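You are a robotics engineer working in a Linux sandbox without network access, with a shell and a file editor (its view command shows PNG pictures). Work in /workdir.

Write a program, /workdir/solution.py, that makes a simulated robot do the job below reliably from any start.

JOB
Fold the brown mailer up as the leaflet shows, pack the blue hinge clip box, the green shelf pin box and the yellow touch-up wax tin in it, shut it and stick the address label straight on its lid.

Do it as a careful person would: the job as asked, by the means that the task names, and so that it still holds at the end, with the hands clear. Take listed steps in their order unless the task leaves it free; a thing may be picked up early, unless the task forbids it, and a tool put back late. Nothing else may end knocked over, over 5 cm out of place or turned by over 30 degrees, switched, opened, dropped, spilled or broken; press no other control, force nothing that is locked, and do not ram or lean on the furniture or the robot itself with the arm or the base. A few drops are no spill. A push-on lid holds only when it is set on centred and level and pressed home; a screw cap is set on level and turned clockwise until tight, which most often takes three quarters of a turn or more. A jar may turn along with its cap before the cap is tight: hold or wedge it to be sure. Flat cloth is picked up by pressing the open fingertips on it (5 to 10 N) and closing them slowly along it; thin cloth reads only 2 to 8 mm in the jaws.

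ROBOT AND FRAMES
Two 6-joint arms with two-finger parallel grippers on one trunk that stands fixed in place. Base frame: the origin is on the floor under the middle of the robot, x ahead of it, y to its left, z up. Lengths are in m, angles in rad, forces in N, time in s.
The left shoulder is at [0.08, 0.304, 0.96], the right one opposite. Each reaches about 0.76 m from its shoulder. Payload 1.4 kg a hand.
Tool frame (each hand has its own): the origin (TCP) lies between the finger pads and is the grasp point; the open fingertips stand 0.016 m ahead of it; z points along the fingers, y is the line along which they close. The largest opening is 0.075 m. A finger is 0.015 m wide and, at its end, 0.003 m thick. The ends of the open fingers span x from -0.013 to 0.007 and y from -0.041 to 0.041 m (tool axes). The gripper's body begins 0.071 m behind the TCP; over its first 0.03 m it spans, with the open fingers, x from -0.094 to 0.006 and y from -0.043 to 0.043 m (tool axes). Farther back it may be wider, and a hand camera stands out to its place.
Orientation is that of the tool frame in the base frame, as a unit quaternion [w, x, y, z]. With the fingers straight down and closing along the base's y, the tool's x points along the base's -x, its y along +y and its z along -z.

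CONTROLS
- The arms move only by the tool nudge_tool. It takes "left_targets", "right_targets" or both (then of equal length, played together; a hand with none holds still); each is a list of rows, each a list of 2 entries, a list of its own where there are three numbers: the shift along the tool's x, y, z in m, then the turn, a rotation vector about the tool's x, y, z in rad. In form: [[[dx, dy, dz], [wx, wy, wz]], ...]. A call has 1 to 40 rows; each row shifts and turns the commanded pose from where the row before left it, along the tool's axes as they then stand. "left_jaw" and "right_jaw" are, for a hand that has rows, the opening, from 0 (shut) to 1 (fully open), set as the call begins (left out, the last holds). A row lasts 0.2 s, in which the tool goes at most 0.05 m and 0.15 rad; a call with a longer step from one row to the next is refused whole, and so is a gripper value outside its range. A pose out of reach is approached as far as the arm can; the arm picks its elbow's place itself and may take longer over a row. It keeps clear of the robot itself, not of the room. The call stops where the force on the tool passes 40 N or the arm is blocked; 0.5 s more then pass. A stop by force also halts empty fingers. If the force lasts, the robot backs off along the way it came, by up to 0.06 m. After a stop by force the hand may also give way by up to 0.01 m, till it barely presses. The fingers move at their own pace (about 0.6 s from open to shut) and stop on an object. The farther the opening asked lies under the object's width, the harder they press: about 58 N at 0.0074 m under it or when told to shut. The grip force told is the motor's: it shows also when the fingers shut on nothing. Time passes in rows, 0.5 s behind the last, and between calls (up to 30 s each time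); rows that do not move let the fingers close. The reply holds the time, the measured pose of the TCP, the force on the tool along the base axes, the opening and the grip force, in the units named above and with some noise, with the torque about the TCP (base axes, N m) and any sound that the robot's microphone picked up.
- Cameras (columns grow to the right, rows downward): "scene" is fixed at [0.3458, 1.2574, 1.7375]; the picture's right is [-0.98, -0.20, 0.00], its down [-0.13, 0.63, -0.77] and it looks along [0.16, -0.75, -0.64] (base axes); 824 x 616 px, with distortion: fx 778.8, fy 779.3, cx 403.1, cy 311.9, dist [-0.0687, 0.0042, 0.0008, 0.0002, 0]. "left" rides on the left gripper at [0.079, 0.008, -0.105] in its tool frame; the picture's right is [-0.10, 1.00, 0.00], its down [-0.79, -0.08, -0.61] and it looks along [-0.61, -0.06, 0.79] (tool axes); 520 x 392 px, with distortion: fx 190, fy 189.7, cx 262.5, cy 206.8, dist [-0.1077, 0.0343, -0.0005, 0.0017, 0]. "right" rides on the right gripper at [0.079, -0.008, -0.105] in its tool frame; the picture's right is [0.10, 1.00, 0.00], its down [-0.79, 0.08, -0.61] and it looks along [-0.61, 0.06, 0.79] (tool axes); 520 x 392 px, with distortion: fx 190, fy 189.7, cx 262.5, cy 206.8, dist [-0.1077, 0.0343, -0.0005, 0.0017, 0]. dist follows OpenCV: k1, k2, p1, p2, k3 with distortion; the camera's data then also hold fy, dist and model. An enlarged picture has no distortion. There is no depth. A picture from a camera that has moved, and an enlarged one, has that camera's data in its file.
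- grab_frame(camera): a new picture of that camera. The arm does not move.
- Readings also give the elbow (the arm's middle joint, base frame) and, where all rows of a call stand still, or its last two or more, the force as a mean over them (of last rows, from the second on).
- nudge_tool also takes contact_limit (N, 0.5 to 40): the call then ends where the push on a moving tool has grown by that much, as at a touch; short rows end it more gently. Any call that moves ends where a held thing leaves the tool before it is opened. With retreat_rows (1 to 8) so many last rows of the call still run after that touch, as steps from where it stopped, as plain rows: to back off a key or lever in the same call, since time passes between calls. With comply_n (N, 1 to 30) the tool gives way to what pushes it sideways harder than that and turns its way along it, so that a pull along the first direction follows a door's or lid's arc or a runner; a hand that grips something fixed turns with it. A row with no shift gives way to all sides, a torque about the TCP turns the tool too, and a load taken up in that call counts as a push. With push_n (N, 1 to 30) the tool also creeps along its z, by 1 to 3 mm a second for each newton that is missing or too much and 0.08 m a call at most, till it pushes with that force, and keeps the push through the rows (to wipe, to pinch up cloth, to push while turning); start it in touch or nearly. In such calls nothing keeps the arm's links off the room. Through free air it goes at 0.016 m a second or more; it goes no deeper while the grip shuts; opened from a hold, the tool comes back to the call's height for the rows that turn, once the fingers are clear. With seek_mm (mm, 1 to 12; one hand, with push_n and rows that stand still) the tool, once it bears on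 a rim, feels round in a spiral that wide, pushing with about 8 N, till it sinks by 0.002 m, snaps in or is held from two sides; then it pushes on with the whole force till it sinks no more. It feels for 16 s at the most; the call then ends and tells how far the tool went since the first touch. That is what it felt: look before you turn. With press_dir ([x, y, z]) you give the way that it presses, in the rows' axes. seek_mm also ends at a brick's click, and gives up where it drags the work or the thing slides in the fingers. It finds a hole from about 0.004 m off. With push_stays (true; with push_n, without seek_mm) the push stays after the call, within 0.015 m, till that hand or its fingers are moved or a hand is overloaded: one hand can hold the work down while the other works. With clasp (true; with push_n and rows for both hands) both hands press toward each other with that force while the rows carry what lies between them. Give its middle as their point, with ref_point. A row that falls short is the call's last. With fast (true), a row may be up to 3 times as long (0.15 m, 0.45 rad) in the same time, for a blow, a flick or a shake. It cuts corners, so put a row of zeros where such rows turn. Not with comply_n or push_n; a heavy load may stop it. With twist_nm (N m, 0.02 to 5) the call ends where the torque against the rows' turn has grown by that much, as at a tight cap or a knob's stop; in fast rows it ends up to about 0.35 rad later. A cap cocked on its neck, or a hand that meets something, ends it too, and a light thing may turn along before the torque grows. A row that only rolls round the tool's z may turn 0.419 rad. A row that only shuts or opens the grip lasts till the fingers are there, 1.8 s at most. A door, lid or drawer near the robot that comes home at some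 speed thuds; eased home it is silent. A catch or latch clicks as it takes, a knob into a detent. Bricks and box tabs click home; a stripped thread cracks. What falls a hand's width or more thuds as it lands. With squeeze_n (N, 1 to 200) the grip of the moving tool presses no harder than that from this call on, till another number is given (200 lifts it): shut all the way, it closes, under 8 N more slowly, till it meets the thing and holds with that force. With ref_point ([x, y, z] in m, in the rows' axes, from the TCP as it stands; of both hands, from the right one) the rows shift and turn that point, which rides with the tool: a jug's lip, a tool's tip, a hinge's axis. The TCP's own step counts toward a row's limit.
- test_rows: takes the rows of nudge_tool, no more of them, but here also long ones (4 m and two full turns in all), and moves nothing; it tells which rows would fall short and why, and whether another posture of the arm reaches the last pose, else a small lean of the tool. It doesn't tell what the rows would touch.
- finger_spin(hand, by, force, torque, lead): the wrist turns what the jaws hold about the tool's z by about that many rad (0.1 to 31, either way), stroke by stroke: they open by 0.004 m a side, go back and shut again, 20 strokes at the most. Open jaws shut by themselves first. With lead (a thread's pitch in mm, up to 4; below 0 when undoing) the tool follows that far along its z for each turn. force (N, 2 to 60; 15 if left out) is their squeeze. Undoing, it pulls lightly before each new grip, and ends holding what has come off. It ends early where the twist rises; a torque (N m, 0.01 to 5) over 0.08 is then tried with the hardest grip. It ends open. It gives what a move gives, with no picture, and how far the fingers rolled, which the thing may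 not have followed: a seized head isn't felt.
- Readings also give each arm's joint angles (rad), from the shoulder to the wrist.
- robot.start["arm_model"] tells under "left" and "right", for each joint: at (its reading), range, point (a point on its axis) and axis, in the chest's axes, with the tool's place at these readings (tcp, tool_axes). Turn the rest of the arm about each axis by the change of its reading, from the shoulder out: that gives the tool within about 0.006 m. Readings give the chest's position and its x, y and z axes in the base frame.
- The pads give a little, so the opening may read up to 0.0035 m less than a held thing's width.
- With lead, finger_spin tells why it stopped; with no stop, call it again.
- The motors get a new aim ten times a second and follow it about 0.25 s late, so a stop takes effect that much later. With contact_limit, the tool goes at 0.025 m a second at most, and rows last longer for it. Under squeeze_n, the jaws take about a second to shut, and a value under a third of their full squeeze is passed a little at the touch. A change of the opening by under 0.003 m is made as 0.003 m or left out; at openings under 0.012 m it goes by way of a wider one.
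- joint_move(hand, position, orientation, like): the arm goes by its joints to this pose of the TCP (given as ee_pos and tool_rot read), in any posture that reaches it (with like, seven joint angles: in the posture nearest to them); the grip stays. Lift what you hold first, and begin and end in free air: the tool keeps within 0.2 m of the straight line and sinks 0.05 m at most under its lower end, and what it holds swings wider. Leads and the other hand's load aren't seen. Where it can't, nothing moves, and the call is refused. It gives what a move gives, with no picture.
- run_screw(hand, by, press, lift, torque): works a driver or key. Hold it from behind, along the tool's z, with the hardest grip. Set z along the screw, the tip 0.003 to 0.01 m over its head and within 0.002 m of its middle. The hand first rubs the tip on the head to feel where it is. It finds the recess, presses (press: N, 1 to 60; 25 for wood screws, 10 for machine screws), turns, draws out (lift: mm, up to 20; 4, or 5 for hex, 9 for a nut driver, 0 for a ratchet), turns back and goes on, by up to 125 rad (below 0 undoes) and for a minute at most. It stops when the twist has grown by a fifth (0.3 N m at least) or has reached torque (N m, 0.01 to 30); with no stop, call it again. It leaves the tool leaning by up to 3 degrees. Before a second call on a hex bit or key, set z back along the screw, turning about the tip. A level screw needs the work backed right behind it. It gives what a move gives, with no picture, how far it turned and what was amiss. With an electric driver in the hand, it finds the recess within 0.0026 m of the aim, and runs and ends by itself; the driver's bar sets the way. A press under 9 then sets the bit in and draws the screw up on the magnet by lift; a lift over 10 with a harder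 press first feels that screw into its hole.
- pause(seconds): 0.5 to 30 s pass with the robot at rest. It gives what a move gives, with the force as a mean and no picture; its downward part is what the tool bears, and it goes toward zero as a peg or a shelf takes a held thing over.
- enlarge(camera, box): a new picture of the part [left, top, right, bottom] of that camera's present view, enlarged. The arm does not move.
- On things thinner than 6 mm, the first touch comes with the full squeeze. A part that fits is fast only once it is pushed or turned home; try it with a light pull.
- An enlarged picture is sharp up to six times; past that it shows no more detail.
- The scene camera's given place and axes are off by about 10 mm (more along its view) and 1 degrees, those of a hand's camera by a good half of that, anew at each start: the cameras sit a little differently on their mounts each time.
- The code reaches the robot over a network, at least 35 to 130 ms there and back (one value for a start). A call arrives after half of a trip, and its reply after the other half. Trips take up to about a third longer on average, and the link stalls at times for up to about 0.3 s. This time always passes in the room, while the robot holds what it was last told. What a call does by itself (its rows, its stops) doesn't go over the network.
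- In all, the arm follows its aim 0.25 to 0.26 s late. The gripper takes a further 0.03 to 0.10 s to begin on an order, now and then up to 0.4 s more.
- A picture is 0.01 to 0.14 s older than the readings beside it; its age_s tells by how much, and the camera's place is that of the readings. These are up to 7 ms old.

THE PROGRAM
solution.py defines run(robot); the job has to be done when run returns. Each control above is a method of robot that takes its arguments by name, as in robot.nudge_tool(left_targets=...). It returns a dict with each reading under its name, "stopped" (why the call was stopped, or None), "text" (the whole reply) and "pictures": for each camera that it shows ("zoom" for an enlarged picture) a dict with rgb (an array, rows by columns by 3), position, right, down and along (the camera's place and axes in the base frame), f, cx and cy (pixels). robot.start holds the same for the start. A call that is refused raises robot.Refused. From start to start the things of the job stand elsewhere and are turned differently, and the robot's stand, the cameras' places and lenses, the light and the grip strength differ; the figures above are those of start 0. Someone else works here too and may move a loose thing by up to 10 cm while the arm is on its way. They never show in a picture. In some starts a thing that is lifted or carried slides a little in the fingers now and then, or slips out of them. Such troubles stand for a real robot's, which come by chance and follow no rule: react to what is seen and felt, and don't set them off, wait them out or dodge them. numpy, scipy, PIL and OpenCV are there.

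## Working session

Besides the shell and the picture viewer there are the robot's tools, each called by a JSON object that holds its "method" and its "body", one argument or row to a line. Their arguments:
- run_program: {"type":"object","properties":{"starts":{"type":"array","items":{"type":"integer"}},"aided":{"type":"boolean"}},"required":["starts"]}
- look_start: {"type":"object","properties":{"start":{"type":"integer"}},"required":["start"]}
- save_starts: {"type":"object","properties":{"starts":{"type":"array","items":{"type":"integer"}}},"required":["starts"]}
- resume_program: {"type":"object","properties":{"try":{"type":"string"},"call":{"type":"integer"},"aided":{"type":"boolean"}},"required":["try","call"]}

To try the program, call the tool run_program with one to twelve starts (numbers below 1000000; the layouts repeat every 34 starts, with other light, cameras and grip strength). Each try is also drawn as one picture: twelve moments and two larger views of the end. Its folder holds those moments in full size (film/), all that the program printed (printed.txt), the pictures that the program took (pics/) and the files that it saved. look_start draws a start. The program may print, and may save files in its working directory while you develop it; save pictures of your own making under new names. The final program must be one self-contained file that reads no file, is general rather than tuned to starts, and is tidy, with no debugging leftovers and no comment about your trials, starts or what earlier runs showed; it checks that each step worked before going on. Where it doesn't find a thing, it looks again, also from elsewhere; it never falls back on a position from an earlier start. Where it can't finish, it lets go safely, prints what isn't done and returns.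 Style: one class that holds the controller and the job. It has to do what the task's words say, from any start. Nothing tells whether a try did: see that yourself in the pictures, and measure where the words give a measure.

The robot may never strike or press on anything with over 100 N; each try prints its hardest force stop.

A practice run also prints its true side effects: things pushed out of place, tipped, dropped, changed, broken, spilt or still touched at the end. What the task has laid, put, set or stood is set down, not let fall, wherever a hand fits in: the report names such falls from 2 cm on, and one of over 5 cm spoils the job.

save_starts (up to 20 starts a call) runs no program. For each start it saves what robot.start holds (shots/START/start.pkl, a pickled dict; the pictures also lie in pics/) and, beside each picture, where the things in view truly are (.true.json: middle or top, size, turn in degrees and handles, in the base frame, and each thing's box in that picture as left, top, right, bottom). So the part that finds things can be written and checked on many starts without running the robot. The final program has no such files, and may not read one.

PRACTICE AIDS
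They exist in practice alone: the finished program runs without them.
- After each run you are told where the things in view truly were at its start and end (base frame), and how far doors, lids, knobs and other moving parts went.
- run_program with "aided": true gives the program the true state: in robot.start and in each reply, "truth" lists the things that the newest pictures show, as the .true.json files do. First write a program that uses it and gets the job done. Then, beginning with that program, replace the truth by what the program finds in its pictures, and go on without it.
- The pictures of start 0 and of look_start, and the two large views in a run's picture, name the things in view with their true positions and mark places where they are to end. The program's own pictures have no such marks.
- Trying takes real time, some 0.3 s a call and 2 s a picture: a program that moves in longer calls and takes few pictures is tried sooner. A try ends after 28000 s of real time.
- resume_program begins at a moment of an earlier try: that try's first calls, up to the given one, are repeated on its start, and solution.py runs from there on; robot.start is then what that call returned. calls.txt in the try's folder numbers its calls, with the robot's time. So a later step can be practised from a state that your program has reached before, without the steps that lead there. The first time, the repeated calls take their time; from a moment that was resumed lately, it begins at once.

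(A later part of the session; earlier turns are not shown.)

```bash
cd /workdir && cat src/c_zplan.py src/d_control.py
```

```text
# ---------------------------------------------------------------- room on the bench

# Patches of the box frame (X from, X to, Y from, Y to) that the card or a low hand takes up.
BLANK = ((-RIM_X, RIM_X, -0.053, 0.053), (-0.147, 0.147, -0.114, 0.112), (-0.137, 0.137, 0.112, 0.2),
         (-0.083, 0.083, 0.2, 0.26), (-0.07, 0.07, 0.26, 0.276))
OPEN_SIDES = ((-RIM_X, RIM_X, -0.065, 0.065),)
ONE_SIDE_OPEN = ((-RIM_X, 0.1, -0.065, 0.065),)
WALL_WORK = ((-0.3, 0, -0.16, 0.2), (0, 0.19, -0.12, 0.04))
EAR_WORK = ((0, 0.31, -0.16, 0.16),)
RIGHT_WORK = EAR_WORK + ((0, 0.365, -0.18, 0.08),)
LEFT_WORK = ((-0.31, 0, -0.09, 0.05), (0, 0.16, -0.2, 0.1))
# How far back the left arm comes, reckoned on the bench along the leaflet's slope, while it raises the back wall.
BACK_WORK = ((-0.39, -0.12, 0, 0.21),)


def outline_of(M, size):
    corners = [(sx * size[0] / 2, sy * size[1] / 2) for sx in (-1, 1) for sy in (-1, 1)]
    return apply(M, np.pad(along_outline(corners, 48)[0], ((0, 0), (0, 1))))


def stages_of(route, count=12):
    return [between(a, b, u) for a, b in zip(route, route[1:]) for u in np.linspace(0, 1, count)] or route


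def distances(points, boxes, patches):
    """How far each point lies outside the nearest of the patches, with the box at any of these poses."""
    local, patches = np.array([apply(inverse(box), points)[:, :2] for box in boxes]), np.array(patches)[:, None, None]
    beyond = np.maximum(patches[..., ::2] - local, local - patches[..., 1::2])
    return (np.linalg.norm(np.maximum(beyond, 0), axis=3) + np.minimum(beyond.max(3), 0)).min((0, 1))


def plan_places(start, label, leaflet):
    """Where the mailer is to lie for its back wall, front wall, right ears, right side and the rest, and its way there."""
    feeder = np.r_[outline_of(label @ pose(p=[0, FEEDER_BEHIND, 0]), FEEDER), outline_of(label, LABEL)]
    stand, nearest = outline_of(leaflet, LEAFLET), min(start[0, 3] - 0.04, leaflet[0, 3] - 0.36)

    def first_clear(routes, *needs):
        """The first route that leaves each obstacle's points their room to the patches, or the one that lacks least."""
        def lack(route):
            stages = stages_of(route)
            return sum(weight * max(0, room - distances(points, stages, patches).min())
                       for points, patches, room, weight in needs)
        return min(routes, key=lack)

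    def place(x, heading, rate, least, most, patches):
        row = [[on_bench(max(x, nearest), y, heading + rate * y)] for y in np.arange(least, most, 0.01)]
        return first_clear(row, (feeder, patches, 0.015, 1))[0]
    walls = place(0.415, -87, 70, -0.02, 0.21, BLANK + WALL_WORK)
    right = place(0.42, -90, 30, walls[1, 3], 0.28, RIGHT_WORK)
    ears = right if right[1, 3] < 0.2 else place(0.42, -90, 40, walls[1, 3], 0.28, EAR_WORK)
    rest = place(0.44, -88, 0, -0.02, 0.15, LEFT_WORK)
    others = [on_bench(max(0.395, nearest), y, max(heading, 70 * y - 87))
              for y in np.arange(-0.06, 0.145, 0.01) for heading in (-90, -78, -70, -62)]
    back = first_clear([[M] for M in [walls] + sorted(others, key=lambda M: np.dot(gap(M, walls), (1, 0.2)))],
                       (feeder, BLANK + WALL_WORK, 0.015, 4), (stand, BLANK, 0.01, 4), (stand, BACK_WORK, 0.02, 1))[0]
    vias = [pose(p=[x, y, 0]) @ back for x in (0, max(0.34, nearest) - back[0, 3]) for y in np.arange(-0.04, 0.1, 0.01)]
    shifts = sorted(((x, y, 0) for x in (0, -0.02, -0.04) for y in np.arange(-0.04, 0.07, 0.01)), key=np.linalg.norm)
    halfway = [pose(p=shift) @ between(start, back, u) for shift in shifts for u in (0.5, 0.75)]
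    routes = [[start, back]] + [[start, via, back] for via in halfway if via[0, 3] > nearest] + [
        [start, pose(start[:3, :3], via[:3, 3]), via, back] for via in sorted(vias, key=lambda via: gap(via, back)[0])]
    route = first_clear(routes, *((points, BLANK, min(0.012, distances(points, [start, back], BLANK).min() - 0.002), 1)
                                  for points in (feeder, stand)))
    return SimpleNamespace(route=route, back=back, walls=walls, ears=ears, right=right, rest=rest)


def room_left(points, plan):
    """How far each point lies from all that the plan takes up."""
    return np.min([distances(points, stages_of(route), patches) for route, patches in (
        (plan.route, BLANK), ([plan.back, plan.walls], WALL_WORK), ([plan.back, plan.walls, plan.right], OPEN_SIDES),
        ([plan.right, plan.rest], ONE_SIDE_OPEN), ([plan.rest], LEFT_WORK))], 0)
# Where the right hand holds the base down while a wall is folded: out, y and the fingers' attitude.
WALL_HOLDS = {'back wall': (-0.01, -0.03, (80, 46, 80)), 'front wall': (0.045, 0.023, (35, 26, 90))}
EAR_HOLD, SIDE_HOLD, LABEL_HOLD = (0.045, -0.006, (55, 14, 95)), (0.015, -0.01, (60, 29, 0)), (-20, 45, 90)
# The wall's angle, the ear's angle and the fingers' slant while a wall is turned up; last, where it is let go.
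WALL_STAGES = {'back wall': ((0, 42, 0), (45, 36, 10), (72, 18, 30), (92, 0, 37), (98, -18, 45), (66, 2, 37)),
               'front wall': ((0, 42, -10), (35, 38, 20), (60, 24, 42), (88, 2, 52), (100, -11, 50), (68, 0, 55))}

# The pushing finger's attitude (toward, tilt, roll) by the angle of the flap that it pushes.
FRONT_PUSH = ((20, 65, 25, 90), (60, 60, 32, 90), (90, 58, 42, 85), (105, 55, 45, 55), (120, 52, 45, 15),
              (135, 50, 45, -10), (150, 45, 44, -20))
# The angles of a side's outer wall, top and inner wall that it may be left at.
ROLLED_SIDE = ((90, 80, 100), (58, 40, 65), (57, 54, 48))
RAISED_SIDE = ((50, 3, 9), (0, 4, 16))
# The lid's and the tuck flap's angles after a try to shut it.
OPEN_LID = ((18, 72), (2, 60), (36, 72), (54, 72))
# How the label may be taken: the camera's side, the fingers' skew and their tilt.
LABEL_GRIPS = ((1, 0, 50), (-1, 0, 50), (1, 20, 50), (-1, -20, 50), (1, 20, 42), (-1, -20, 42), (1, 32, 42), (1, 20, 35))
ASIDE_TILTS = (25, 35, 12, 45, 0)
# The fingers' tilt and roll while they drag an item.
DRAW_ATTITUDES = ((20, 0), (35, 0), (0, 75), (0, -75), (-25, 0), *((tilt, roll) for tilt in (40, 50, 58, 65) for roll in (85, -85)))
BLANK_LOOKOUTS = (('right', 0.42, -0.12), ('left', 0.42, 0.22), ('right', 0.5, -0.03), ('left', 0.34, 0.3))
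LABEL_LOOKOUTS = ((0.42, -0.27), (0.55, -0.3), (0.36, -0.15), (0.36, -0.4))
ITEM_LOOKOUTS = ((0.48, 0.4), (0.4, 0.55), (0.58, 0.3), (0.36, 0.25), (0.42, 0.05))


def scheduled(table, at):
    first, *others = np.transpose(table)
    return [np.interp(at, first, column) for column in others]


class Unfinished(Exception):
    """A step could not be done."""


def tries(count, done, failure):
    """Counts the tries at a step till it is done."""
    for attempt in range(count):
        if done():
            return
        yield attempt
    if not done():
        raise Unfinished(failure)


class MailerJob:
    """The two arms' controller and the job that it does."""

    def __init__(self, robot):
        self.robot, self.reading = robot, robot.start
        self.arms = {}
        for hand in HANDS:
            model = arm_model(robot.start['arm_model'][hand], np.array(robot.start['chest position']))
            self.arms[hand] = SimpleNamespace(model=model, offset=np.zeros(6), mount=np.eye(4), jaw=1.0, holding=False)
            self.adopt(hand)
        self.box, self.angles, self.match = None, dict.fromkeys(NAMES[1:], 0.0), 0.0
        self.sightings, self.survey, self.clicks = [], [], 0
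        self.trouble, self.carrying = None, False
        self.places, self.label, self.leaflet, self.wood = {}, None, None, None
        self.plan, self.station = None, None

    # ------------------------------------------------------------ moving

    def call(self, control, **arguments):
        reply = getattr(self.robot, control)(**arguments)
        if 'left_ee_pos' in reply:
            self.reading = reply
        self.clicks += sum(line.count('click') for line in reply['text'].splitlines() if line.startswith('heard'))
        return reply

    def read_joints(self, hand):
        return np.array(self.reading[f'{hand}_joint angles'])[JOINTS]

    def read_pose(self, hand):
        w, x, y, z = self.reading[f'{hand}_tool_rot']
        return pose(Rotation.from_quat([x, y, z, w]).as_matrix(), self.reading[f'{hand}_ee_pos'])

    def correction(self, hand, q, offset):
        """What turns a pose reckoned from the motors into the true one."""
        model = self.arms[hand].model
        return forward(model, q + offset)[0] @ inverse(forward(model, q)[0])

    def torques(self, hand):
        """The joints' outside load, from how far they stand off their command."""
        arm, q = self.arms[hand], self.read_joints(hand)
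        return STIFFNESS * (solve_joints(arm.model, arm.sent, q)[0] - q - arm.lag)

    def true_pose(self, hand):
        offset = self.arms[hand].offset - FLEX * self.torques(hand)
        return self.correction(hand, self.read_joints(hand), offset) @ self.read_pose(hand)

    def fingertip(self, hand):
        return apply(self.true_pose(hand), TIP)

    def felt(self, hand):
        """The force with which the fingertip pushes."""
        M, J, _ = forward(self.arms[hand].model, self.read_joints(hand))
        J = J[:3] + np.cross(J[3:].T, M[:3, :3] @ TIP).T
        trust = 1 / (STIFFNESS * FRICTION_LAG)
        return np.linalg.lstsq(J.T * trust[:, None], trust * self.torques(hand), rcond=None)[0]

    def adopt(self, hand):
        """Takes the hand's present pose as its aim, as the robot does after a stop."""
        arm = self.arms[hand]
        arm.sent, arm.lag, arm.force, arm.adrift = self.read_pose(hand), np.zeros(6), np.zeros(6), True
        arm.aim, arm.q = self.true_pose(hand), self.read_joints(hand) + arm.offset

    def command_for(self, hand, aim, force):
        """The pose to ask for so that the soft, sticky joints bring the fingertip to the aim and push with the force.

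        The force has six entries: its last three are a torque about the fingertip.
        """
        arm = self.arms[hand]
        q, _ = solve_joints(arm.model, aim, arm.q)
        arm.lag = np.clip(arm.lag + 4 * (q - arm.q), -FRICTION_LAG, FRICTION_LAG)
        arm.q, arm.aim, arm.force = q, aim, force
        torque = forward(arm.model, q)[1].T @ np.r_[force[:3], force[3:] + np.cross(aim[:3, :3] @ TIP, force[:3])]
        asked = q - arm.offset + torque * (1 / STIFFNESS + FLEX) + arm.lag
        return forward(arm.model, np.clip(asked, arm.model.limits[:, 0] + 0.01, arm.model.limits[:, 1] - 0.01))[0]

    def go(self, paths, speed=0.22, jaws=None, still=0, **options):
        """Plays a path of poses, or of poses with forces, for each hand named. Tells whether it ran to its end."""
        jaws, steps = jaws or {}, {}
        for hand in {**paths, **jaws}:
            arm, path = self.arms[hand], paths.get(hand, [])
            path = [(w, []) if isinstance(w, np.ndarray) else w for w in [(arm.aim, arm.force), *path]]
            steps[hand] = [(M, np.pad(force, (0, 6 - len(force)))) for M, force in path]
        legs = max(2, *map(len, steps.values()))
        steps = {hand: s + s[-1:] * (legs - len(s)) for hand, s in steps.items()}
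        commands = []
        for i in range(legs - 1):
            need = max(max(far / speed, turn / 0.68, np.linalg.norm(s[i + 1][1] - s[i][1]) / 20)
                       for s in steps.values() for far, turn in [gap(s[i][0], s[i + 1][0])])
            count = max(1, int(np.ceil(need / 0.2 - 1e-6)))
            commands += [{hand: self.command_for(hand, between(s[i][0], s[i + 1][0], u), (1 - u) * s[i][1] + u * s[i + 1][1])
                          for hand, s in steps.items()} for u in np.arange(1, count + 1) / count]
        return self.send(commands + commands[-1:] * still, jaws, options)

    def in_rows(self, commands):
        """The commands with more put in between wherever a step is too long for one row."""
        rows, last = [], {hand: self.arms[hand].sent for hand in commands[0]}
        for wanted in commands:
            parts = max(int(max((far + 0.016 * turn) / 0.049, turn / 0.148)) + 1
                        for hand in wanted for far, turn in [gap(last[hand], wanted[hand])])
            rows += [{hand: between(last[hand], M, (k + 1) / parts) for hand, M in wanted.items()} for k in range(parts)]
            last = wanted
        return rows

    def send(self, commands, jaws, options):
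        """Plays the commands. Where card coming off the fingers or a resting hand stops a call, the rest is played on."""
        for hand, jaw in jaws.items():
            self.arms[hand].jaw = float(np.clip(jaw, 0, 1))
        orders, slips = {f'{hand}_jaw': self.arms[hand].jaw for hand in jaws}, 0
        while commands:
            commands, arguments = self.in_rows(commands), {**options, **orders}
            for hand in commands[0]:
                poses = [self.arms[hand].sent] + [row[hand] for row in commands[:40]]
                shifts = [inverse(a) @ b for a, b in zip(poses, poses[1:])]
                arguments[f'{hand}_targets'] = [[d[:3, 3].tolist(), rlog(d[:3, :3]).tolist()] for d in shifts]
                self.arms[hand].sent = poses[-1]
            reply, orders = self.call('nudge_tool', **arguments), {}
            self.trouble = reply['stopped'] or ('out of reach' if 'hand out of reach' in reply['text'] else None)
            if not self.trouble:
                commands = commands[40:]
                continue
            reset = [hand for hand in HANDS if reply['stopped'] or f'{hand} hand out of reach' in reply['text']]
            resting = {hand: self.arms[hand].sent for hand in reset if hand not in commands[0]}
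            for hand in reset:
                self.arms[hand].sent, self.arms[hand].adrift = self.read_pose(hand), True
            row = re.search(r'stopped in row (\d+) \((\w+) hand', reply['text'])
            if slips < 4 and (('left the tool' in self.trouble and not self.carrying) or (row and row[2] in resting)):
                slips += 1
                commands = [{**resting, **c} for c in commands[min(int(row[1]) if row else 1, len(commands)) - 1:]]
                continue
            for hand in commands[0]:
                sent = self.arms[hand].sent
                self.adopt(hand)
                self.arms[hand].sent = sent
            if resting:
                trouble = self.trouble
                self.send([resting], {}, {})
                self.trouble = trouble
            return False
        return True

    def anchor(self, hand):
        """In free air: gives the robot an absolute aim again after a stop has left it in doubt."""
        arm = self.arms[hand]
        if arm.adrift:
            x, y, z, w = Rotation.from_matrix(arm.sent[:3, :3]).as_quat().tolist()
            with suppress(self.robot.Refused):
                self.call('joint_move', hand=hand, position=arm.sent[:3, 3].tolist(), orientation=[w, x, y, z])
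                arm.adrift = False

    def wait(self, seconds):
        self.call('pause', seconds=float(seconds))

    def within_reach(self, hand, aim):
        """The aim, leant away from the shoulder about its fingertip as far as the arm's length asks for."""
        model, tip = self.arms[hand].model, apply(aim, TIP)
        across = np.cross(unit((tip - model.points[0]) * [1, 1, 0]), UP)
        q = model.at
        for _ in range(12):
            q, error = solve_joints(model, aim, np.where(np.arange(6) == 2, np.maximum(q, 0.7), q), 0.05)
            lack = 0.52 * (np.cos(q[2] / 2) - np.cos(STRAIGHTEST / 2)) + error
            if lack < 0.001:
                break
            aim = tip_at(tip, rexp(across * min(lack / 0.25, 0.15)) @ aim[:3, :3])
        return aim

    def settle(self, hands, most=10, rounds=3, close=0.002, along=(1, 1, 1)):
        """Takes up the load that keeps the fingertips off their aims. Tells how far off they still are."""
        counted = self.box[:3, :3] * along @ self.box[:3, :3].T
        for left in range(rounds, -1, -1):
            off = {hand: counted @ (apply(self.arms[hand].aim, TIP) - self.fingertip(hand)) for hand in hands}
            worst = max(map(np.linalg.norm, off.values()))
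            if worst < close or not left:
                return worst
            paths = {}
            for hand in hands:
                arm = self.arms[hand]
                M, J, _ = forward(arm.model, arm.q)
                J = J[:3] + np.cross(J[3:].T, M[:3, :3] @ TIP).T
                more = np.pad(counted @ np.linalg.solve(J * (1 / STIFFNESS + FLEX) @ J.T, off[hand]), (0, 3))
                paths[hand] = [(arm.aim, np.clip(arm.force + more, np.minimum(arm.force, -most), np.maximum(arm.force, most)))]
            self.go(paths, still=1)

    # ------------------------------------------------------------ seeing

    def view_of(self, camera, picture):
        """The picture, with a hand's camera placed where the calibration and the joints' load put it."""
        view = make_view(picture)
        view.camera = camera
        if camera in HANDS:
            arm, view.q = self.arms[camera], self.read_joints(camera)
            sag = FLEX * self.torques(camera) * arm.force.any()
            view.pose = view.prior = self.correction(camera, view.q, arm.offset - sag) @ view.told @ arm.mount
        return view

    def look(self, camera):
        return self.view_of(camera, self.call('grab_frame', camera=camera)['pictures'][camera])

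    def measure(self, views, box, spans, guesses):
        """Takes up the box's pose and fold angles from the views, if one of the guesses fits them."""
        fit = max((measure_mailer(views, box, self.angles, spans or {}, guess) for guess in guesses), key=evidence)
        if fit.score > 0.45:
            self.box, self.angles = fit.box, fit.angles
        self.fit = fit
        self.match = fit.score
        return fit.score > 0.45

    def track(self, spans=None, cameras=HANDS, guesses=((),)):
        """Brings the box's pose and the angles of the creases named up to date from new pictures."""
        return self.measure([self.look(camera) for camera in cameras], self.box, spans, guesses)

    def watch(self, spans=None, cameras=HANDS, guesses=((),)):
        """Tracks the box; where it is not seen in its place, both hands look for it from above."""
        if self.track(spans, cameras, guesses):
            return
        for out, height in ((0.2, 0.22), (0.16, 0.26), (0.26, 0.2)):
            self.park(*HANDS)
            self.go({hand: [self.overview(hand, out, -0.06, height, 20, 15, 30)] for hand in HANDS}, still=2)
            views = [self.look(hand) for hand in HANDS]
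            if self.measure(views, search_mailer(views, self.box, {**self.angles, **dict(guesses[0])}), spans, guesses):
                self.park(*HANDS)
                self.track(spans, HANDS, guesses)
                return
        raise Unfinished('the mailer is not to be seen')

    def note_sighting(self, view, slack):
        """Measures where a hand's camera stands to the flat blank."""
        fit = fit_mailer([view], self.box, {}, box_slack=(1e-5, 1e-5), camera_slack=slack)
        if fit.score < 0.5:
            fit = locate_blank(view)
            view.prior = self.box @ inverse(fit.box) @ fit.poses[0]
            if gap(view.prior, view.told)[1] > 0.3:
                return
        else:
            view.prior = fit.poses[0]
        fit = fit_mailer([view], self.box, {}, box_slack=(1e-5, 1e-5), camera_slack=(0.05, 0.2), widths=(3, 2, 1.5, 1.5))
        if fit.score > 0.48 and fit.count > 60:
            lever = apply(view.pose, [0, 0, 0.15]) - view.pose[:3, 3]
            swing = np.block([[np.eye(3), np.cross(np.eye(3), lever).T * -1], [np.zeros((3, 3)), np.eye(3)]])
            doubt = fit.covariance[3:, 3:] + swing @ np.diag(np.repeat([0.0007, 0.002], 3) ** 2) @ swing.T
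            self.sightings.append(SimpleNamespace(hand=view.camera, q=view.q, told=view.told, box=self.box, pose=view.pose,
                                                  weight=np.linalg.inv(np.linalg.cholesky(doubt))))

    def solve_calibration(self):
        """Finds the joints' offsets, the cameras' mounting errors and the blank's pose that explain the sightings."""
        spread = np.r_[np.tile([0.01, 0.015, 0.02, 0.04, 0.04, 0.04, 0.006, 0.006, 0.008, 0.012, 0.012, 0.012], 2),
                       0.1, 0.1, 0.5]

        def unpack(x):
            hands = {hand: (p[:6], pose(rexp(p[9:]), p[6:9])) for hand, p in zip(HANDS, x[:24].reshape(2, 12))}
            return hands, pose(rexp(UP * x[26]) @ self.box[:3, :3], self.box[:3, 3] + [*x[24:26], 0])

        def misfits(x):
            hands, box = unpack(x)
            out = []
            for s in self.sightings:
                offset, mount = hands[s.hand]
                camera = s.box @ inverse(box) @ self.correction(s.hand, s.q, offset) @ s.told @ mount
                out.append(s.weight @ np.r_[camera[:3, 3] - s.pose[:3, 3], rlog(camera[:3, :3] @ s.pose[:3, :3].T)])
            return np.array(out)

        x = np.zeros(27)
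        while self.sightings:
            x = least_squares(lambda x: np.r_[misfits(x).ravel(), x / spread], x, x_scale=spread, loss='soft_l1',
                              f_scale=2, max_nfev=15, ftol=1e-4).x
            errors = np.linalg.norm(misfits(x), axis=1)
            if errors.max() < 7:
                break
            del self.sightings[errors.argmax()]
        hands, self.box = unpack(x)
        for hand, arm in self.arms.items():
            arm.q = arm.q - arm.offset + hands[hand][0]
            arm.offset, arm.mount = hands[hand]
            arm.aim = forward(arm.model, arm.q)[0]
        self.misfit = errors

    def find_blank(self, views):
        fits = [locate_blank(view) for view in views]
        support = [sum((g.score - 0.3) * g.count for g in fits if np.less(gap(f.box, g.box), (0.07, 0.2)).all())
                   + 0.1 * f.score * f.count for f in fits]
        best = fits[int(np.argmax(support))]
        if best.score > 0.48 and best.count > 100:
            self.box = best.box

    def survey_pose(self, hand, middle, toward, tilt, roll, x, out, height):
        s = -SIDE[hand]
        R = axes(lean(-s * toward, tilt), turn_z(s * roll) @ [-1, 0, 0])
        return tip_at([x, middle + s * out, BENCH + height], R)

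    def calibrate(self):
        """Finds the flat blank, and by it the errors of the joints' readings and of the hands' cameras."""
        self.find_blank([self.view_of(camera, picture) for camera, picture in self.robot.start['pictures'].items()])
        for attempt in tries(len(BLANK_LOOKOUTS), lambda: self.box is not None, 'the mailer is not to be seen'):
            self.find_blank([self.overlook(*BLANK_LOOKOUTS[attempt], 0.3), self.look('scene')])
        x, middle = 0.41, np.clip(self.box[1, 3], -0.05, 0.1)
        for hand in HANDS:
            self.anchor(hand)
        stations = ((0, 10, 0, 0.03, 0.22, 0.22), (0, 0, -70, -0.03, 0.18, 0.15), (90, 35, -60, 0, 0.1, 0.12),
                    (90, 42, 0, 0.02, 0.08, 0.12), (0, 5, 25, 0.0, 0.12, 0.13), (20, 35, 0, 0.1, 0.11, 0.2),
                    (0, 10, -25, 0.03, 0.3, 0.2))
        for i, (toward, tilt, roll, dx, out, height) in enumerate(stations):
            self.go({hand: [self.survey_pose(hand, middle, toward, tilt, roll, x + dx, out, height)] for hand in HANDS},
                    still=2)
            for hand in HANDS:
                view = self.look(hand)
                self.survey.append(view)
                self.note_sighting(view, (0.015, 0.06) if i < 2 else (0.008, 0.03))
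            self.solve_calibration()
```

```bash
cd /workdir && cat src/e_fold.py | head -c 29000
```

```text
    # ------------------------------------------------------------ sliding the mailer

    def drag(self, points, goal, level=CARD, tilt=0, splay=0, press=9):
        """Presses a fingertip of each hand on the given point of the card and moves both till the box is at the goal."""
        def at(hand, box, z, force=(0, 0, 0)):
            R = box[:3, :3] @ axes(lean(90, tilt), [0, -1, 0]) if tilt else axes(lean(90 * SIDE[hand], splay), [-1, 0, 0])
            return self.within_reach(hand, tip_at(apply(box, [*points[hand], level + z]), R)), np.array(force, float)
        self.go({h: [at(h, self.box, 0.1), at(h, self.box, 0.012)] for h in HANDS}, jaws={h: 0 for h in HANDS})
        stages, paths = [between(self.box, goal, u) for u in np.linspace(0, 1, 6)], {}
        for h in HANDS:
            pulls = [0.52 * press * unit(apply(b, [*points[h], 0]) - apply(a, [*points[h], 0]) + 1e-9)
                     for a, b in zip(stages, stages[1:])]
            paths[h] = [at(h, self.box, 0, force) for force in (0 * UP, -UP, -2 * UP, -press * UP, pulls[0] - press * UP)]
            paths[h] += [at(h, box, 0, pull - UP * press) for box, pull in zip(stages[1:], pulls)]
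        if self.go(paths, speed=0.07, still=1):
            self.settle(HANDS, 7, 2, 0.006, (1, 1, 0))
        tips, spots = (np.array([complex(*p[h][:2]) for h in HANDS])
                       for p in ({h: apply(self.true_pose(h), TIP) for h in HANDS}, points))
        turn = np.angle((tips[0] - tips[1]) / (spots[0] - spots[1]))
        middle = tips.mean() - np.exp(1j * turn) * spots.mean()
        self.box = on_bench(middle.real, middle.imag, np.degrees(turn))
        for h in HANDS: self.log('dragged', h)
        self.go({h: [at(h, self.box, z) for z in (0, 0.017, 0.127)] for h in HANDS}, still=1)

    def slide(self, goal):
        """Takes the front wall between the jaws and slides the box to the goal."""
        hand = 'left' if goal[1, 3] + self.box[1, 3] > 0 else 'right'

        def at(z):
            return self.spot(hand, 0.045, -WALL_Y - 0.003, z, 0, 52 if self.angles['tuck flap'] > 30 else 12, 90)
        aside = 0.2 + max(0, SIDE[hand] * (goal[1, 3] - self.box[1, 3]))
        self.go({OTHER[hand]: [self.overview(OTHER[hand], aside, -0.03, 0.18, 20, 22, 30)]})
        self.pinch(hand, [at(0.12), at(0.08)], at(0.036))
        start, path = self.box, []
        for u in np.linspace(0, 1, 5)[1:]:
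            self.box = between(start, goal, u)
            path.append(at(0.036))
        self.follow(hand, path, speed=0.08, still=1)
        self.log('slid', hand)
        self.let_go(hand, [at(0.1)])

    def bring(self, goal):
        """Moves the mailer to the goal in the way that its state allows, turning it by an eighth of a turn at a time."""
        self.station, stuck = goal, 0
        for attempt in range(16):
            start, (far, turn) = self.box, gap(self.box, goal)
            if max(far / 0.012, turn / 0.06) < max(1, attempt / 6) + stuck:
                self.station = self.box if stuck else goal
                return
            stop = between(self.box, goal, 0.8 / max(turn, 0.8))
            if self.angles['back wall'] < 20:
                self.drag({hand: -0.1 * SIDE[hand] * between(self.box, stop, 0.5)[1, :2] for hand in HANDS}, stop)
            else:
                if self.angles['lid'] > 86:
                    self.drag({hand: (0.075 * SIDE[hand], 0) for hand in HANDS}, stop, LID_Z, splay=14)
                elif self.angles['front wall'] < 78:
                    self.drag({hand: (0.125 * SIDE[hand], -0.028) for hand in HANDS}, stop, tilt=12)
                else:
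                    self.slide(stop)
                self.park(*HANDS)
            self.watch()
            stuck += np.less(gap(self.box, start), (0.004, 0.02)).all()
        raise Unfinished('the mailer does not slide to its place')

    def go_on_at(self, station):
        """Takes both hands clear, looks for the mailer and brings it to the station."""
        self.park(*HANDS)
        self.watch()
        self.bring(station)

    def keep_place(self):
        """Brings the mailer back if it has been pushed far off its station."""
        if np.greater(gap(self.box, self.station), (0.035, 0.17)).any():
            self.go_on_at(self.station)
            self.park(*HANDS)

    # ------------------------------------------------------------ folding

    def spot(self, hand, out, y, z, toward=0, tilt=0, roll=0, force=(0, 0, 0), box=None):
        """A fingertip's pose and force in the box frame, X counted toward the hand's own side.

        The fingers lean by tilt, inward at toward 0 and to the back at 90. Roll swings the camera outward.
        """
        flip, box = np.array([SIDE[hand], 1, 1]), self.box if box is None else box
        R = axes(lean(180 - toward, tilt) * flip, turn_z(roll) @ [0, -1, 0] * flip)
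        return self.within_reach(hand, box @ tip_at(flip * [out, y, z], R)), box[:3, :3] @ (flip * force)

    def overview(self, hand, *place):
        """A spot above the mailer, taken as if its front faced the robot."""
        return self.spot(hand, *place, box=on_bench(*self.box[:2, 3], np.clip(wrap(heading_of(self.box) + 90), -15, 20) - 90))

    def tip(self, hand):
        return apply(inverse(self.box) @ self.true_pose(hand), TIP) * [SIDE[hand], 1, 1]

    def lookout(self, hand):
        if self.angles['left outer wall'] > 80:
            return self.overview(hand, 0.21, -0.01, 0.18, 15, 20, 25)
        return self.overview(hand, 0.13, -0.03, 0.16, 20, 22, 30)

    def shifted(self, hand, place, out=0.0, y=0.0, z=0.0):
        M = place[0] if isinstance(place, tuple) else place
        return self.within_reach(hand, pose(p=self.box[:3, :3] @ [SIDE[hand] * out, y, z]) @ M)

    def backed(self, hand, by):
        return self.arms[hand].aim @ pose(p=[0, 0, -by])

    def pressing(self, hand, out, y, toward, tilt, roll, force=(0, 0, -16)):
        """The way down to the card and the press that holds it on the bench."""
        z = CARD + 0.004 * cos_sin(tilt)[1]
        return [self.spot(hand, out, y, z + 0.012, toward, tilt, roll), self.spot(hand, out, y, z, toward, tilt, roll),
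                self.spot(hand, out, y, z, toward, tilt, roll, force)]

    def unpress(self, hand):
        """Takes a pressing hand off the card; the jaws part a little, since the card may cling to their tips."""
        self.go({hand: [self.arms[hand].aim, self.backed(hand, 0.008)]}, speed=0.05)
        self.go({hand: [self.backed(hand, 0.003)]}, jaws={hand: 0.15}, still=1)

    def lift_rim(self, hand, crease, outward, width, angle, push, attitude, dwell, fade=0.6):
        """Presses the outer finger's pad against the rim of a flap that lies flat, and carries it up by friction."""
        crease, outward, half = np.array(crease), np.array(outward), self.arms[hand].jaw * OPENING / 2

        def at(r, z, inward=0.0, up=0.0):
            M, force = self.spot(hand, *(crease + r * outward), z, *attitude, force=(*(-inward * outward), up))
            return M @ pose(p=[0, half * np.sign(M[2, 1]), 0]), force

        def pad():
            M = inverse(self.box) @ self.true_pose(hand)
            p = apply(M, TIP - [0, half * np.sign(M[2, 1]), 0])
            return (p[:2] * [SIDE[hand], 1] - crease) @ outward, p[2]
        self.go({hand: [at(width + 0.009, 0.012)]}, speed=0.1)
        self.go({hand: [at(width + 0.007, 0, 0, -2.5)]}, speed=0.05)
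        z = np.clip(pad()[1], -0.003, 0.001)
        self.go({hand: [at(width, z, 3, -2.5), at(width, z, push + 1, -2)]}, speed=0.03)
        self.log(f'rim {np.multiply(pad(), 1e3).round(1)}', hand)
        if pad()[0] < width - 0.012:
            self.go({hand: [at(width + 0.009, 0.003)]}, speed=0.05)
            return
        radius = np.clip(pad()[0], width - 0.006, width + 0.006)
        self.go({hand: [at(radius * c, z + radius * s, push * (1 - fade * s), c - (1 - fade / 1.2) * push * s)
                        for c, s in map(cos_sin, np.linspace(0, angle, 7)[1:])]}, speed=0.05, still=1)
        for _ in range(3):
            self.log(f'lifted {np.multiply(pad(), 1e3).round(1)}', hand)
            reached = np.degrees(np.arctan2(pad()[1] - z, pad()[0]))
            if reached > angle - 13:
                break
            (c, s), arm = cos_sin(reached), self.arms[hand]
            self.go({hand: [(arm.aim, arm.force[:3] + at(0, 0, 1.2 * s, 1.2 * c)[1])]}, still=1)
        self.wait(dwell)
        c, s = cos_sin(angle)
        self.go({hand: [at(radius * c + 0.002, z + radius * s), at(width + 0.006, z + radius * s + 0.005)]}, speed=0.1)
        self.log('left', hand)

    def holds_at(self, hand, place):
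        """Whether the hand presses the box down at this place already. If it holds it otherwise, it lets go."""
        arm = self.arms[hand]
        if arm.holding and (not arm.force.any() or np.greater(gap(arm.aim, place[0]), (0.012, 0.15)).any()):
            self.leave(hand)
        return arm.holding

    def hold_down(self, hand, out, y, attitude):
        path = self.pressing(hand, out, y, *attitude)
        if not self.holds_at(hand, path[-1]):
            self.go({hand: [self.shifted(hand, path[0], z=0.06)]}, jaws={hand: 0})
            self.arms[hand].holding = True
            self.go({hand: path}, speed=0.1)

    def fold_wall(self, wall):
        """Stands the front or the back wall up: by its left ear at first, then by pushing it far over."""
        ear, pushes = f'left {wall.split()[0]} ear', 0
        for _ in tries(12, lambda: self.angles[wall] > 85.5 - 4 * max(pushes - 1, 0), f'the {wall} does not stand'):
            self.keep_place()
            if self.angles[wall] < 25 and self.angles[ear] < 11:
                self.lift_ear(wall)
            else:
                self.hold_down('right', *WALL_HOLDS[wall])
                if self.angles[wall] < 40 or self.angles[ear] > 6:
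                    self.raise_wall(wall, ear)
                else:
                    (self.push_back_wall if wall == 'back wall' else self.push_front_wall)()
                    pushes += 1
            self.park('left')
            self.watch({wall: (0, 110), ear: (-10, 50)}, ['left'])

    def lift_ear(self, wall):
        """Gives the wall's left ear a first bend, so that a finger can get under it."""
        hand, way = 'left', 1 if wall == 'back wall' else -1
        self.hold_down('right', -0.005, 0.02 * way, (-15, 25, 50) if way > 0 else (20, 25, 70))
        self.go({hand: [self.spot(hand, 0.16, 0.08 * way, 0.05, 0, 13, 0)]}, jaws={hand: 0.5})
        self.lift_rim(hand, (EAR_X, 0.08 * way), (1, 0), 0.0523, 48, 5, (0, 13, 0), 0.5)
        self.go({hand: [self.spot(hand, 0.17, 0.08 * way, 0.07, 0, 13, 0)]})

    def ear_grip(self, hand, wall, angle, ear, slant):
        """The pose in which the jaws pinch the wall's ear at these fold angles, slanting toward the wall's crease."""
        flip, way = np.array([SIDE[hand], 1, 1]), -1 if wall == 'front wall' else 1
        (c, s), (ce, se), (cs, ss) = cos_sin(angle), cos_sin(ear), cos_sin(slant)
        radial = np.array([0, way * c, s])
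        outward = np.array([ce, -way * s * se, c * se])
        R = axes(-(cs * outward + ss * radial) * flip, way * (ss * outward - cs * radial) * flip)
        p = np.array([EAR_X, way * WALL_Y, CARD / 2]) + 0.031 * radial + 0.035 * outward
        return self.box @ tip_at(p * flip, R, np.array([-0.002, 0, 0.006]))

    def pinches(self, hand):
        """Whether there is card between the shut jaws."""
        return self.reading[f'{hand}_gripper_width'] > 0.001

    def follow(self, hand, poses, **options):
        """Goes through the poses, taking the path up again where loose card has slipped in the jaws."""
        if not self.go({hand: poses}, **options):
            self.go({hand: poses[-1:]}, **options)

    def raise_wall(self, wall, ear):
        """Takes the ear between the jaws, turns the wall up by it and bends the ear back into the wall's plane."""
        hand, angle, (*stages, rest) = 'left', self.angles[wall], WALL_STAGES[wall]
        if angle > 25:
            stages = [(angle, self.angles[ear] + 5, rest[2] - 6)] + [s for s in stages if s[0] > 80]
        grip = self.ear_grip(hand, wall, *stages[0])
        if angle > 25:
            way_in = [grip @ pose(p=[0, 0, -0.033]), grip]
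        else:
            up = 0.0035 + max(0, 0.0523 * cos_sin(self.angles[ear] + 5)[1] - 0.0205)
            way_in = [self.shifted(hand, grip, out, 0, z) for out, z in ((0.048, up), (0.022, up), (0, 0.0035))]
        above = self.shifted(hand, way_in[0], 0.012, 0, 0.04)
        self.go({hand: [above]}, jaws={hand: 0.42})
        self.go({hand: way_in[:1]}, speed=0.1)
        self.go({hand: way_in[1:]}, speed=0.06)
        self.go({}, jaws={hand: 0}, still=6, squeeze_n=20)
        self.log(f'shut {self.reading[hand + "_gripper_width"]}', hand)
        if not self.pinches(hand):
            return self.let_go(hand, [way_in[0], above])
        for a, b in zip(stages, stages[1:]):
            self.follow(hand, [self.ear_grip(hand, wall, *u) for u in np.linspace(a, b, 5)[1:]])
        self.wait(9)
        self.log('dwelt', hand)
        self.follow(hand, [self.ear_grip(hand, wall, *u) for u in np.linspace(stages[-1], rest, 4)[1:]])
        self.go({}, jaws={hand: 0.35}, still=2, squeeze_n=200)
        self.go({hand: [self.backed(hand, 0.04), self.shifted(hand, self.backed(hand, 0.04), z=0.04),
                        self.spot(hand, 0.18, -0.03, 0.14, 10, 25, 10)]})
        self.angles.update({wall: 52, ear: 0})

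    def overbend(self, hand, at, start, angle, stiffness, dwell, firm=0):
        """Pushes a flap from its start far beyond where it is to rest, and keeps it there till the crease has set."""
        self.go({hand: [at(a, push=stiffness * min(a - start, 70)) for a in np.linspace(start, angle, 13)[1:]]}, speed=0.06)
        self.settle([hand], 110 * stiffness)
        self.log('settled', hand)
        if firm:
            (aim, way), force = at(angle, push=1), self.arms[hand].force[:3]
            self.go({hand: [(aim, force + way * (firm - force @ way))]}, still=1)
        self.wait(dwell)
        self.log('dwelt', hand)
        self.go({hand: [at(a, push=stiffness * p) for a, p in ((angle - 20, 35), (angle - 45, 7))]}, speed=0.08)

    def push_back_wall(self, angle=150):
        hand, start = 'left', self.angles['back wall']

        def at(a, off=0.0, out=None, push=0.0):
            (c, s), u = cos_sin(a), np.clip((a - 70) / 70, 0, 1)
            y, z = WALL_Y + 0.048 * c + (off + 0.007) * s, CARD / 2 + 0.048 * s - (off + 0.007) * c
            return self.spot(hand, out or 0.082 - 0.012 * u, y, z, -8, 63 - 23 * u, 0, (0, -push * s, push * c))
        first = at(start, 0.012, 0.17)
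        self.go({hand: [self.shifted(hand, first, z=z) for z in (0.06, 0)]}, jaws={hand: 0})
        self.go({hand: [at(start, 0.012)]}, speed=0.07)
        self.overbend(hand, at, start, angle, 0.075, 15, 15)
        last = at(88, 0.015, 0.17)
        self.go({hand: [at(88, 0.015), last, self.shifted(hand, last, z=0.07)]})
        self.angles['back wall'] = 85

    def push_front_wall(self, angle=152):
        hand, start = 'left', self.angles['front wall']

        def at(a, off=0.0, push=0.0):
            c, s = cos_sin(a)
            y = WALL_Y + max(0.046 * c + 0.007 * s, 0.0585 * c + 0.003) if a < 90 else WALL_Y + 0.046 * c + 0.007 * s
            return self.spot(hand, 0.05, -y - off, max(CARD / 2 + 0.046 * s - 0.007 * c, 0.004),
                             *scheduled(FRONT_PUSH, a), (0, push * max(s, c), push * c))
        first = at(start, 0.012)
        self.go({hand: [self.shifted(hand, first, z=0.05)]}, jaws={hand: 0})
        self.go({hand: [first]}, speed=0.1)
        self.log('behind', hand)
        self.overbend(hand, at, start, angle, 0.07, 15, 15)
        last = at(88, 0.015)
        self.go({hand: [last, self.shifted(hand, last, 0.03, 0, 0.06)]})
        self.angles['front wall'] = 85

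    def squeeze_ear(self, hand, end, attempt):
        """Slides the parted jaws in astride the wall, sweeping its ear along, and squeezes the ear flat to the wall."""
        name, way, opening, inside = f'{hand} {end} ear', 1 if end == 'back' else -1, 0.042, 0.008
        wall = WALL_Y + 0.026 / np.tan(np.radians(self.angles[f'{end} wall']))

        def at(past, across, push=0.0, z=0.026):
            return self.spot(hand, EAR_X - past, way * (wall - across), z, 0, *((44, -87) if way > 0 else (38, -82)),
                             (-push, 0, 0))
        first, low = -0.028 - 0.004 * attempt - opening / 2 if self.angles[name] < 40 else 0, 0.018 + 0.004 * way
        self.go({hand: [self.shifted(hand, at(-0.06, first), z=z) for z in (0.06, 0.009)]}, jaws={hand: opening / OPENING})
        self.go({hand: [at(*u) for u in (
            (-0.043, first, 0, low), (-0.042, -opening / 2, 0, low), (-0.037, 0, 0, low + 0.003), (-0.025, inside - 0.002, 1, 0.022),
            (0, inside - 0.002, 2.5), (0.015, inside, 3))]}, speed=0.06, still=1)
        self.settle([hand], 6, close=0.003)
        self.log('deep', hand)
        if self.tip(hand)[0] < EAR_X - 0.009:
            self.go({hand: [at(0.015, 0.004, 1.5)]}, speed=0.02, jaws={hand: 0}, still=6 + 8 * attempt, squeeze_n=15)
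        self.log(f'shut {self.reading[hand + "_gripper_width"]}', hand)
        out = [at(past, inside) for past in (0.005, -0.035, -0.055)]
        self.go({hand: out[:2] + [self.shifted(hand, out[2], *u) for u in ((0.005, 0, 0.034), (0.02, -0.025 * (way + 1), 0.075))]},
                speed=0.1, jaws={hand: opening / OPENING}, squeeze_n=200)
        self.angles[name] = 86

    def fold_ears(self, hand):
        for end in ('back', 'front'):
            name = f'{hand} {end} ear'
            for attempt in tries(5, lambda: self.angles[name] > 77, f'the {name} does not stay in'):
                self.keep_place()
                self.hold_down(OTHER[hand], *EAR_HOLD)
                self.squeeze_ear(hand, end, attempt)
                self.park(hand)
                self.watch({name: (-20, 120), f'{end} wall': (50, 100)}, [hand])
        self.park(*HANDS)

    def astride(self, hand, out, z, tilt, slant, force=(0, 0, 0), y=-0.008, half=0.0):
        """A pose whose jaws close across the side wall. The point given lies half outside of their middle."""
        (c, s), (cs, ss) = cos_sin(tilt), cos_sin(slant)
        toward, total = np.degrees(np.arctan2(ss, s * cs)), np.degrees(np.arccos(c * cs))
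        return self.spot(hand, out - half * c, y, z + half * s, toward, total, 0, force)

    def lift_side(self, hand):
        self.go({hand: [self.spot(hand, 0.215, 0, 0.1, 0, 13, 0)]}, jaws={hand: 0.5})
        self.lift_rim(hand, ((TOP_X + INNER_X) / 2, 0), (1, 0), 0.06, 62, 7.5, (0, 13, 0), 1, 0.2)
        self.go({hand: [self.spot(hand, 0.225, 0, 0.1, 0, 13, 0)]})

    def raise_side(self, hand, jaw):
        """Takes the inner wall between the jaws and draws the side up by it, so that the outer wall's crease sets."""
        def at(outer, inner, off=0.0, up=0.0, push=0.0, half=0.0):
            (c, s), (ci, si) = cos_sin(outer), cos_sin(inner)
            return self.astride(hand, OUTER_X + 0.0626 * c + 0.035 * ci + off, CARD / 2 + 0.0626 * s + 0.035 * si + up,
                                90 - inner, 15, (-push * s, 0, 0), -0.02, half)
        wide = jaw * OPENING / 2 - 0.015
        first = (6 + 450 * wide, 44 + 180 * wide)
        self.go({hand: [at(0, 42, 0.062, 0.07, half=wide)]}, jaws={hand: jaw})
        self.go({hand: [at(*u, half=wide) for u in ((0, 42, 0.06, -0.004), (0, 42, 0.02, -0.004), (4, 42, 0, -0.003))]}, speed=0.07)
        self.log('around', hand)
        self.go({hand: [at(*first)]}, jaws={hand: 0}, still=7, squeeze_n=20)
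        self.log(f'shut {self.reading[hand + "_gripper_width"]}', hand)
        if self.pinches(hand):
            self.follow(hand, [at(*u, push=2.2) for u in np.linspace(first, (88, 92), 7)[1:]], speed=0.1)
            self.wait(8)
            self.log(f'dwelt {self.reading[hand + "_gripper_width"]}', hand)
            self.follow(hand, [at(*u) for u in np.linspace((88, 92), (56, 66), 4)[1:]], speed=0.1)
        self.go({}, jaws={hand: 0.35}, still=2, squeeze_n=200)
        self.go({hand: [self.backed(hand, 0.05), self.shifted(hand, self.backed(hand, 0.05), z=0.03)]})

    def over_side(self, hand, out, z, tilt=0, slant=50, force=(0, 0, 0), half=0.005):
        return self.astride(hand, out, z, tilt, slant, force, np.interp(slant, (25, 50), (-0.008, 0.026)), half)

    def roll_side(self, hand):
        """One finger backs the outer wall while the other rolls the inner wall over."""
        opening, up = 0.048, 0.006 * (hand == 'left' and self.angles[f'{hand} wall top'] < 30)

        def at(out, z, tilt, slant, force=(0, 0, 0)):
            return self.over_side(hand, out, z, tilt, slant, force, opening / 2)
        self.go({hand: [at(0.235, 0.15, 45, 10), at(0.235, 0.03, 45, 10)]}, jaws={hand: opening / OPENING})
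        self.go({hand: [at(0.19, 0.03, 45, 20, (-1, 0, 0)), at(0.135, 0.042, 45, 36, (-2, 0, 0))]}, speed=0.07)
        self.log('over', hand)
        self.follow(hand, [at(SIDE_FACE, 0.04 + up / 2, 45, 42, (-3, 0, -1))], speed=0.05, still=1)
        self.follow(hand, [at(SIDE_FACE, z + up, tilt, slant, (-2.5, 0, -1.5))
                           for z, tilt, slant in ((0.038, 30, 46), (0.036, 15, 49), (0.036, 0, 50))], speed=0.04, still=1)
        self.log('rolled', hand)
        self.lock_side(hand, 0.03 + up)

    def lock_side(self, hand, height):
        """Squeezes the rolled wall, so that its tabs come over their slots, and presses them home with the palm."""
        def at(z, force=(0, 0, 0)):
            return self.over_side(hand, SIDE_FACE, z, force=force)

        def palm(z, rub, push):
            M, force = self.over_side(hand, 0.09, z, force=(7, 0, -rub), half=-0.009)
            return M, np.r_[force - UP * push, np.cross(M[:3, :3] @ (PALM_EDGE - TIP), -UP * push)]
        self.follow(hand, [at(height, (0, 0, -1))], speed=0.02, jaws={hand: 0}, still=7, squeeze_n=35)
        self.log(f'shut {self.reading[hand + "_gripper_width"]} {self.reading[hand + "_grasp_force"]}', hand)
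        width = self.reading[f'{hand}_gripper_width']
        if self.pinches(hand) and self.tip(hand)[2] < 0.052:
            self.go({hand: [at(0.03, (6, 0, -1))]})
            self.follow(hand, [palm(0.03, 1, 0)], speed=0.02, jaws={hand: 0.24}, still=1, squeeze_n=200)
            self.follow(hand, [palm(0.015, 4, 2)], speed=0.02, still=1)
            self.log('rubbed', hand)
            for push in (8, 14, 19, 22) if width < 0.0168 else ():
                if self.clicks >= 2 or not self.go({hand: [palm(0.013, 3, push)]}, speed=0.02, still=2):
                    break
                self.log(f'palm {push}', hand)
            self.follow(hand, [palm(0.015, 0, 0), at(0.024)], speed=0.04)
        self.go({}, jaws={hand: max(0.4, (width + 0.012) / OPENING)}, still=2, squeeze_n=200)
        self.go({hand: [self.over_side(hand, SIDE_FACE, 0.08, 0, 45)]}, speed=0.12)

    def relock_side(self, hand):
        """Comes down astride a wall that is rolled in but not locked, and squeezes it again."""
        self.go({hand: [self.over_side(hand, SIDE_FACE, z, 0, 45) for z in (0.13, 0.08)]}, jaws={hand: 0.4})
        self.go({hand: [self.over_side(hand, SIDE_FACE, 0.03)]}, speed=0.08, still=1)
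        self.log('astride', hand)
        self.lock_side(hand, 0.026)

    def seat_tabs(self, hand, out):
        """Presses on the rolled wall's top, harder and harder, till both of its tabs have clicked home."""
        def at(z, push=0):
            return self.spot(hand, out, -0.012, z, 65, 11, 85, (0, 0, -push))
        self.go({hand: [at(0.12), at(0.08)]}, jaws={hand: 0.3}, still=1)
        self.settle([hand], 3, 1)
        for push in (3, 12, 19, 25, 31):
            if self.clicks >= 2 or self.tip(hand)[2] < 0.052 or not self.go({hand: [at(0.063, push)]}, speed=0.03, still=2):
                break
            self.log(f'seat {push}', hand)
        self.go({hand: [at(0.063), at(0.09)]})

    def fold_side(self, hand):
        """Lifts, raises, rolls and seats the side wall, each as its state asks for, till both tabs have clicked."""
        names = [f'{hand} {part}' for part in ('outer wall', 'wall top', 'inner wall')]
        self.clicks, presses = 0, 0
        self.clear_wing(hand)
        for attempt in tries(16, lambda: self.clicks >= 2 and self.angles[names[0]] > 78, f'the {hand} side wall is not locked'):
            self.keep_place()
            outer, states = self.angles[names[0]], ROLLED_SIDE + RAISED_SIDE
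            if outer > 78 and presses % 2 == 0:
                self.park(*HANDS)
                self.watch()
                self.seat_tabs(hand, (0.092, 0.088, 0.095)[presses % 3])
            else:
                self.hold_down(OTHER[hand], *SIDE_HOLD)
                if outer > 78:
                    self.relock_side(hand)
                elif outer > 33:
                    self.roll_side(hand)
                else:
                    self.lift_side(hand)
                    self.raise_side(hand, 1 if attempt in (2, 4, 5) else 0.7)
                    states = RAISED_SIDE
            presses += outer > 78
            self.park(hand)
            self.watch(None, [hand], [dict(zip(names, state)) for state in states])
        self.angles.update({**dict(zip(names, (90, 85, 95))), 'front wall': 89, 'back wall': 89,
                            f'{hand} front ear': 90, f'{hand} back ear': 90})
        self.park(*HANDS)

    def leave(self, hand):
        """Takes a hand that holds the box down off it."""
        if self.pinches(hand) or self.tip(hand)[2] > 0.02:
            self.let_go(hand, [])
        else:
            self.unpress(hand)
        self.arms[hand].holding = False
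        self.go({hand: [self.backed(hand, 0.07), self.lookout(hand)]}, still=1)

    def park(self, *hands):
        """Takes the hands to where their cameras overlook the box."""
        for hand in hands:
            if self.arms[hand].holding:
                self.leave(hand)
        self.go({hand: [self.lookout(hand)] for hand in hands}, still=1)
        for hand in hands:
            self.anchor(hand)
```

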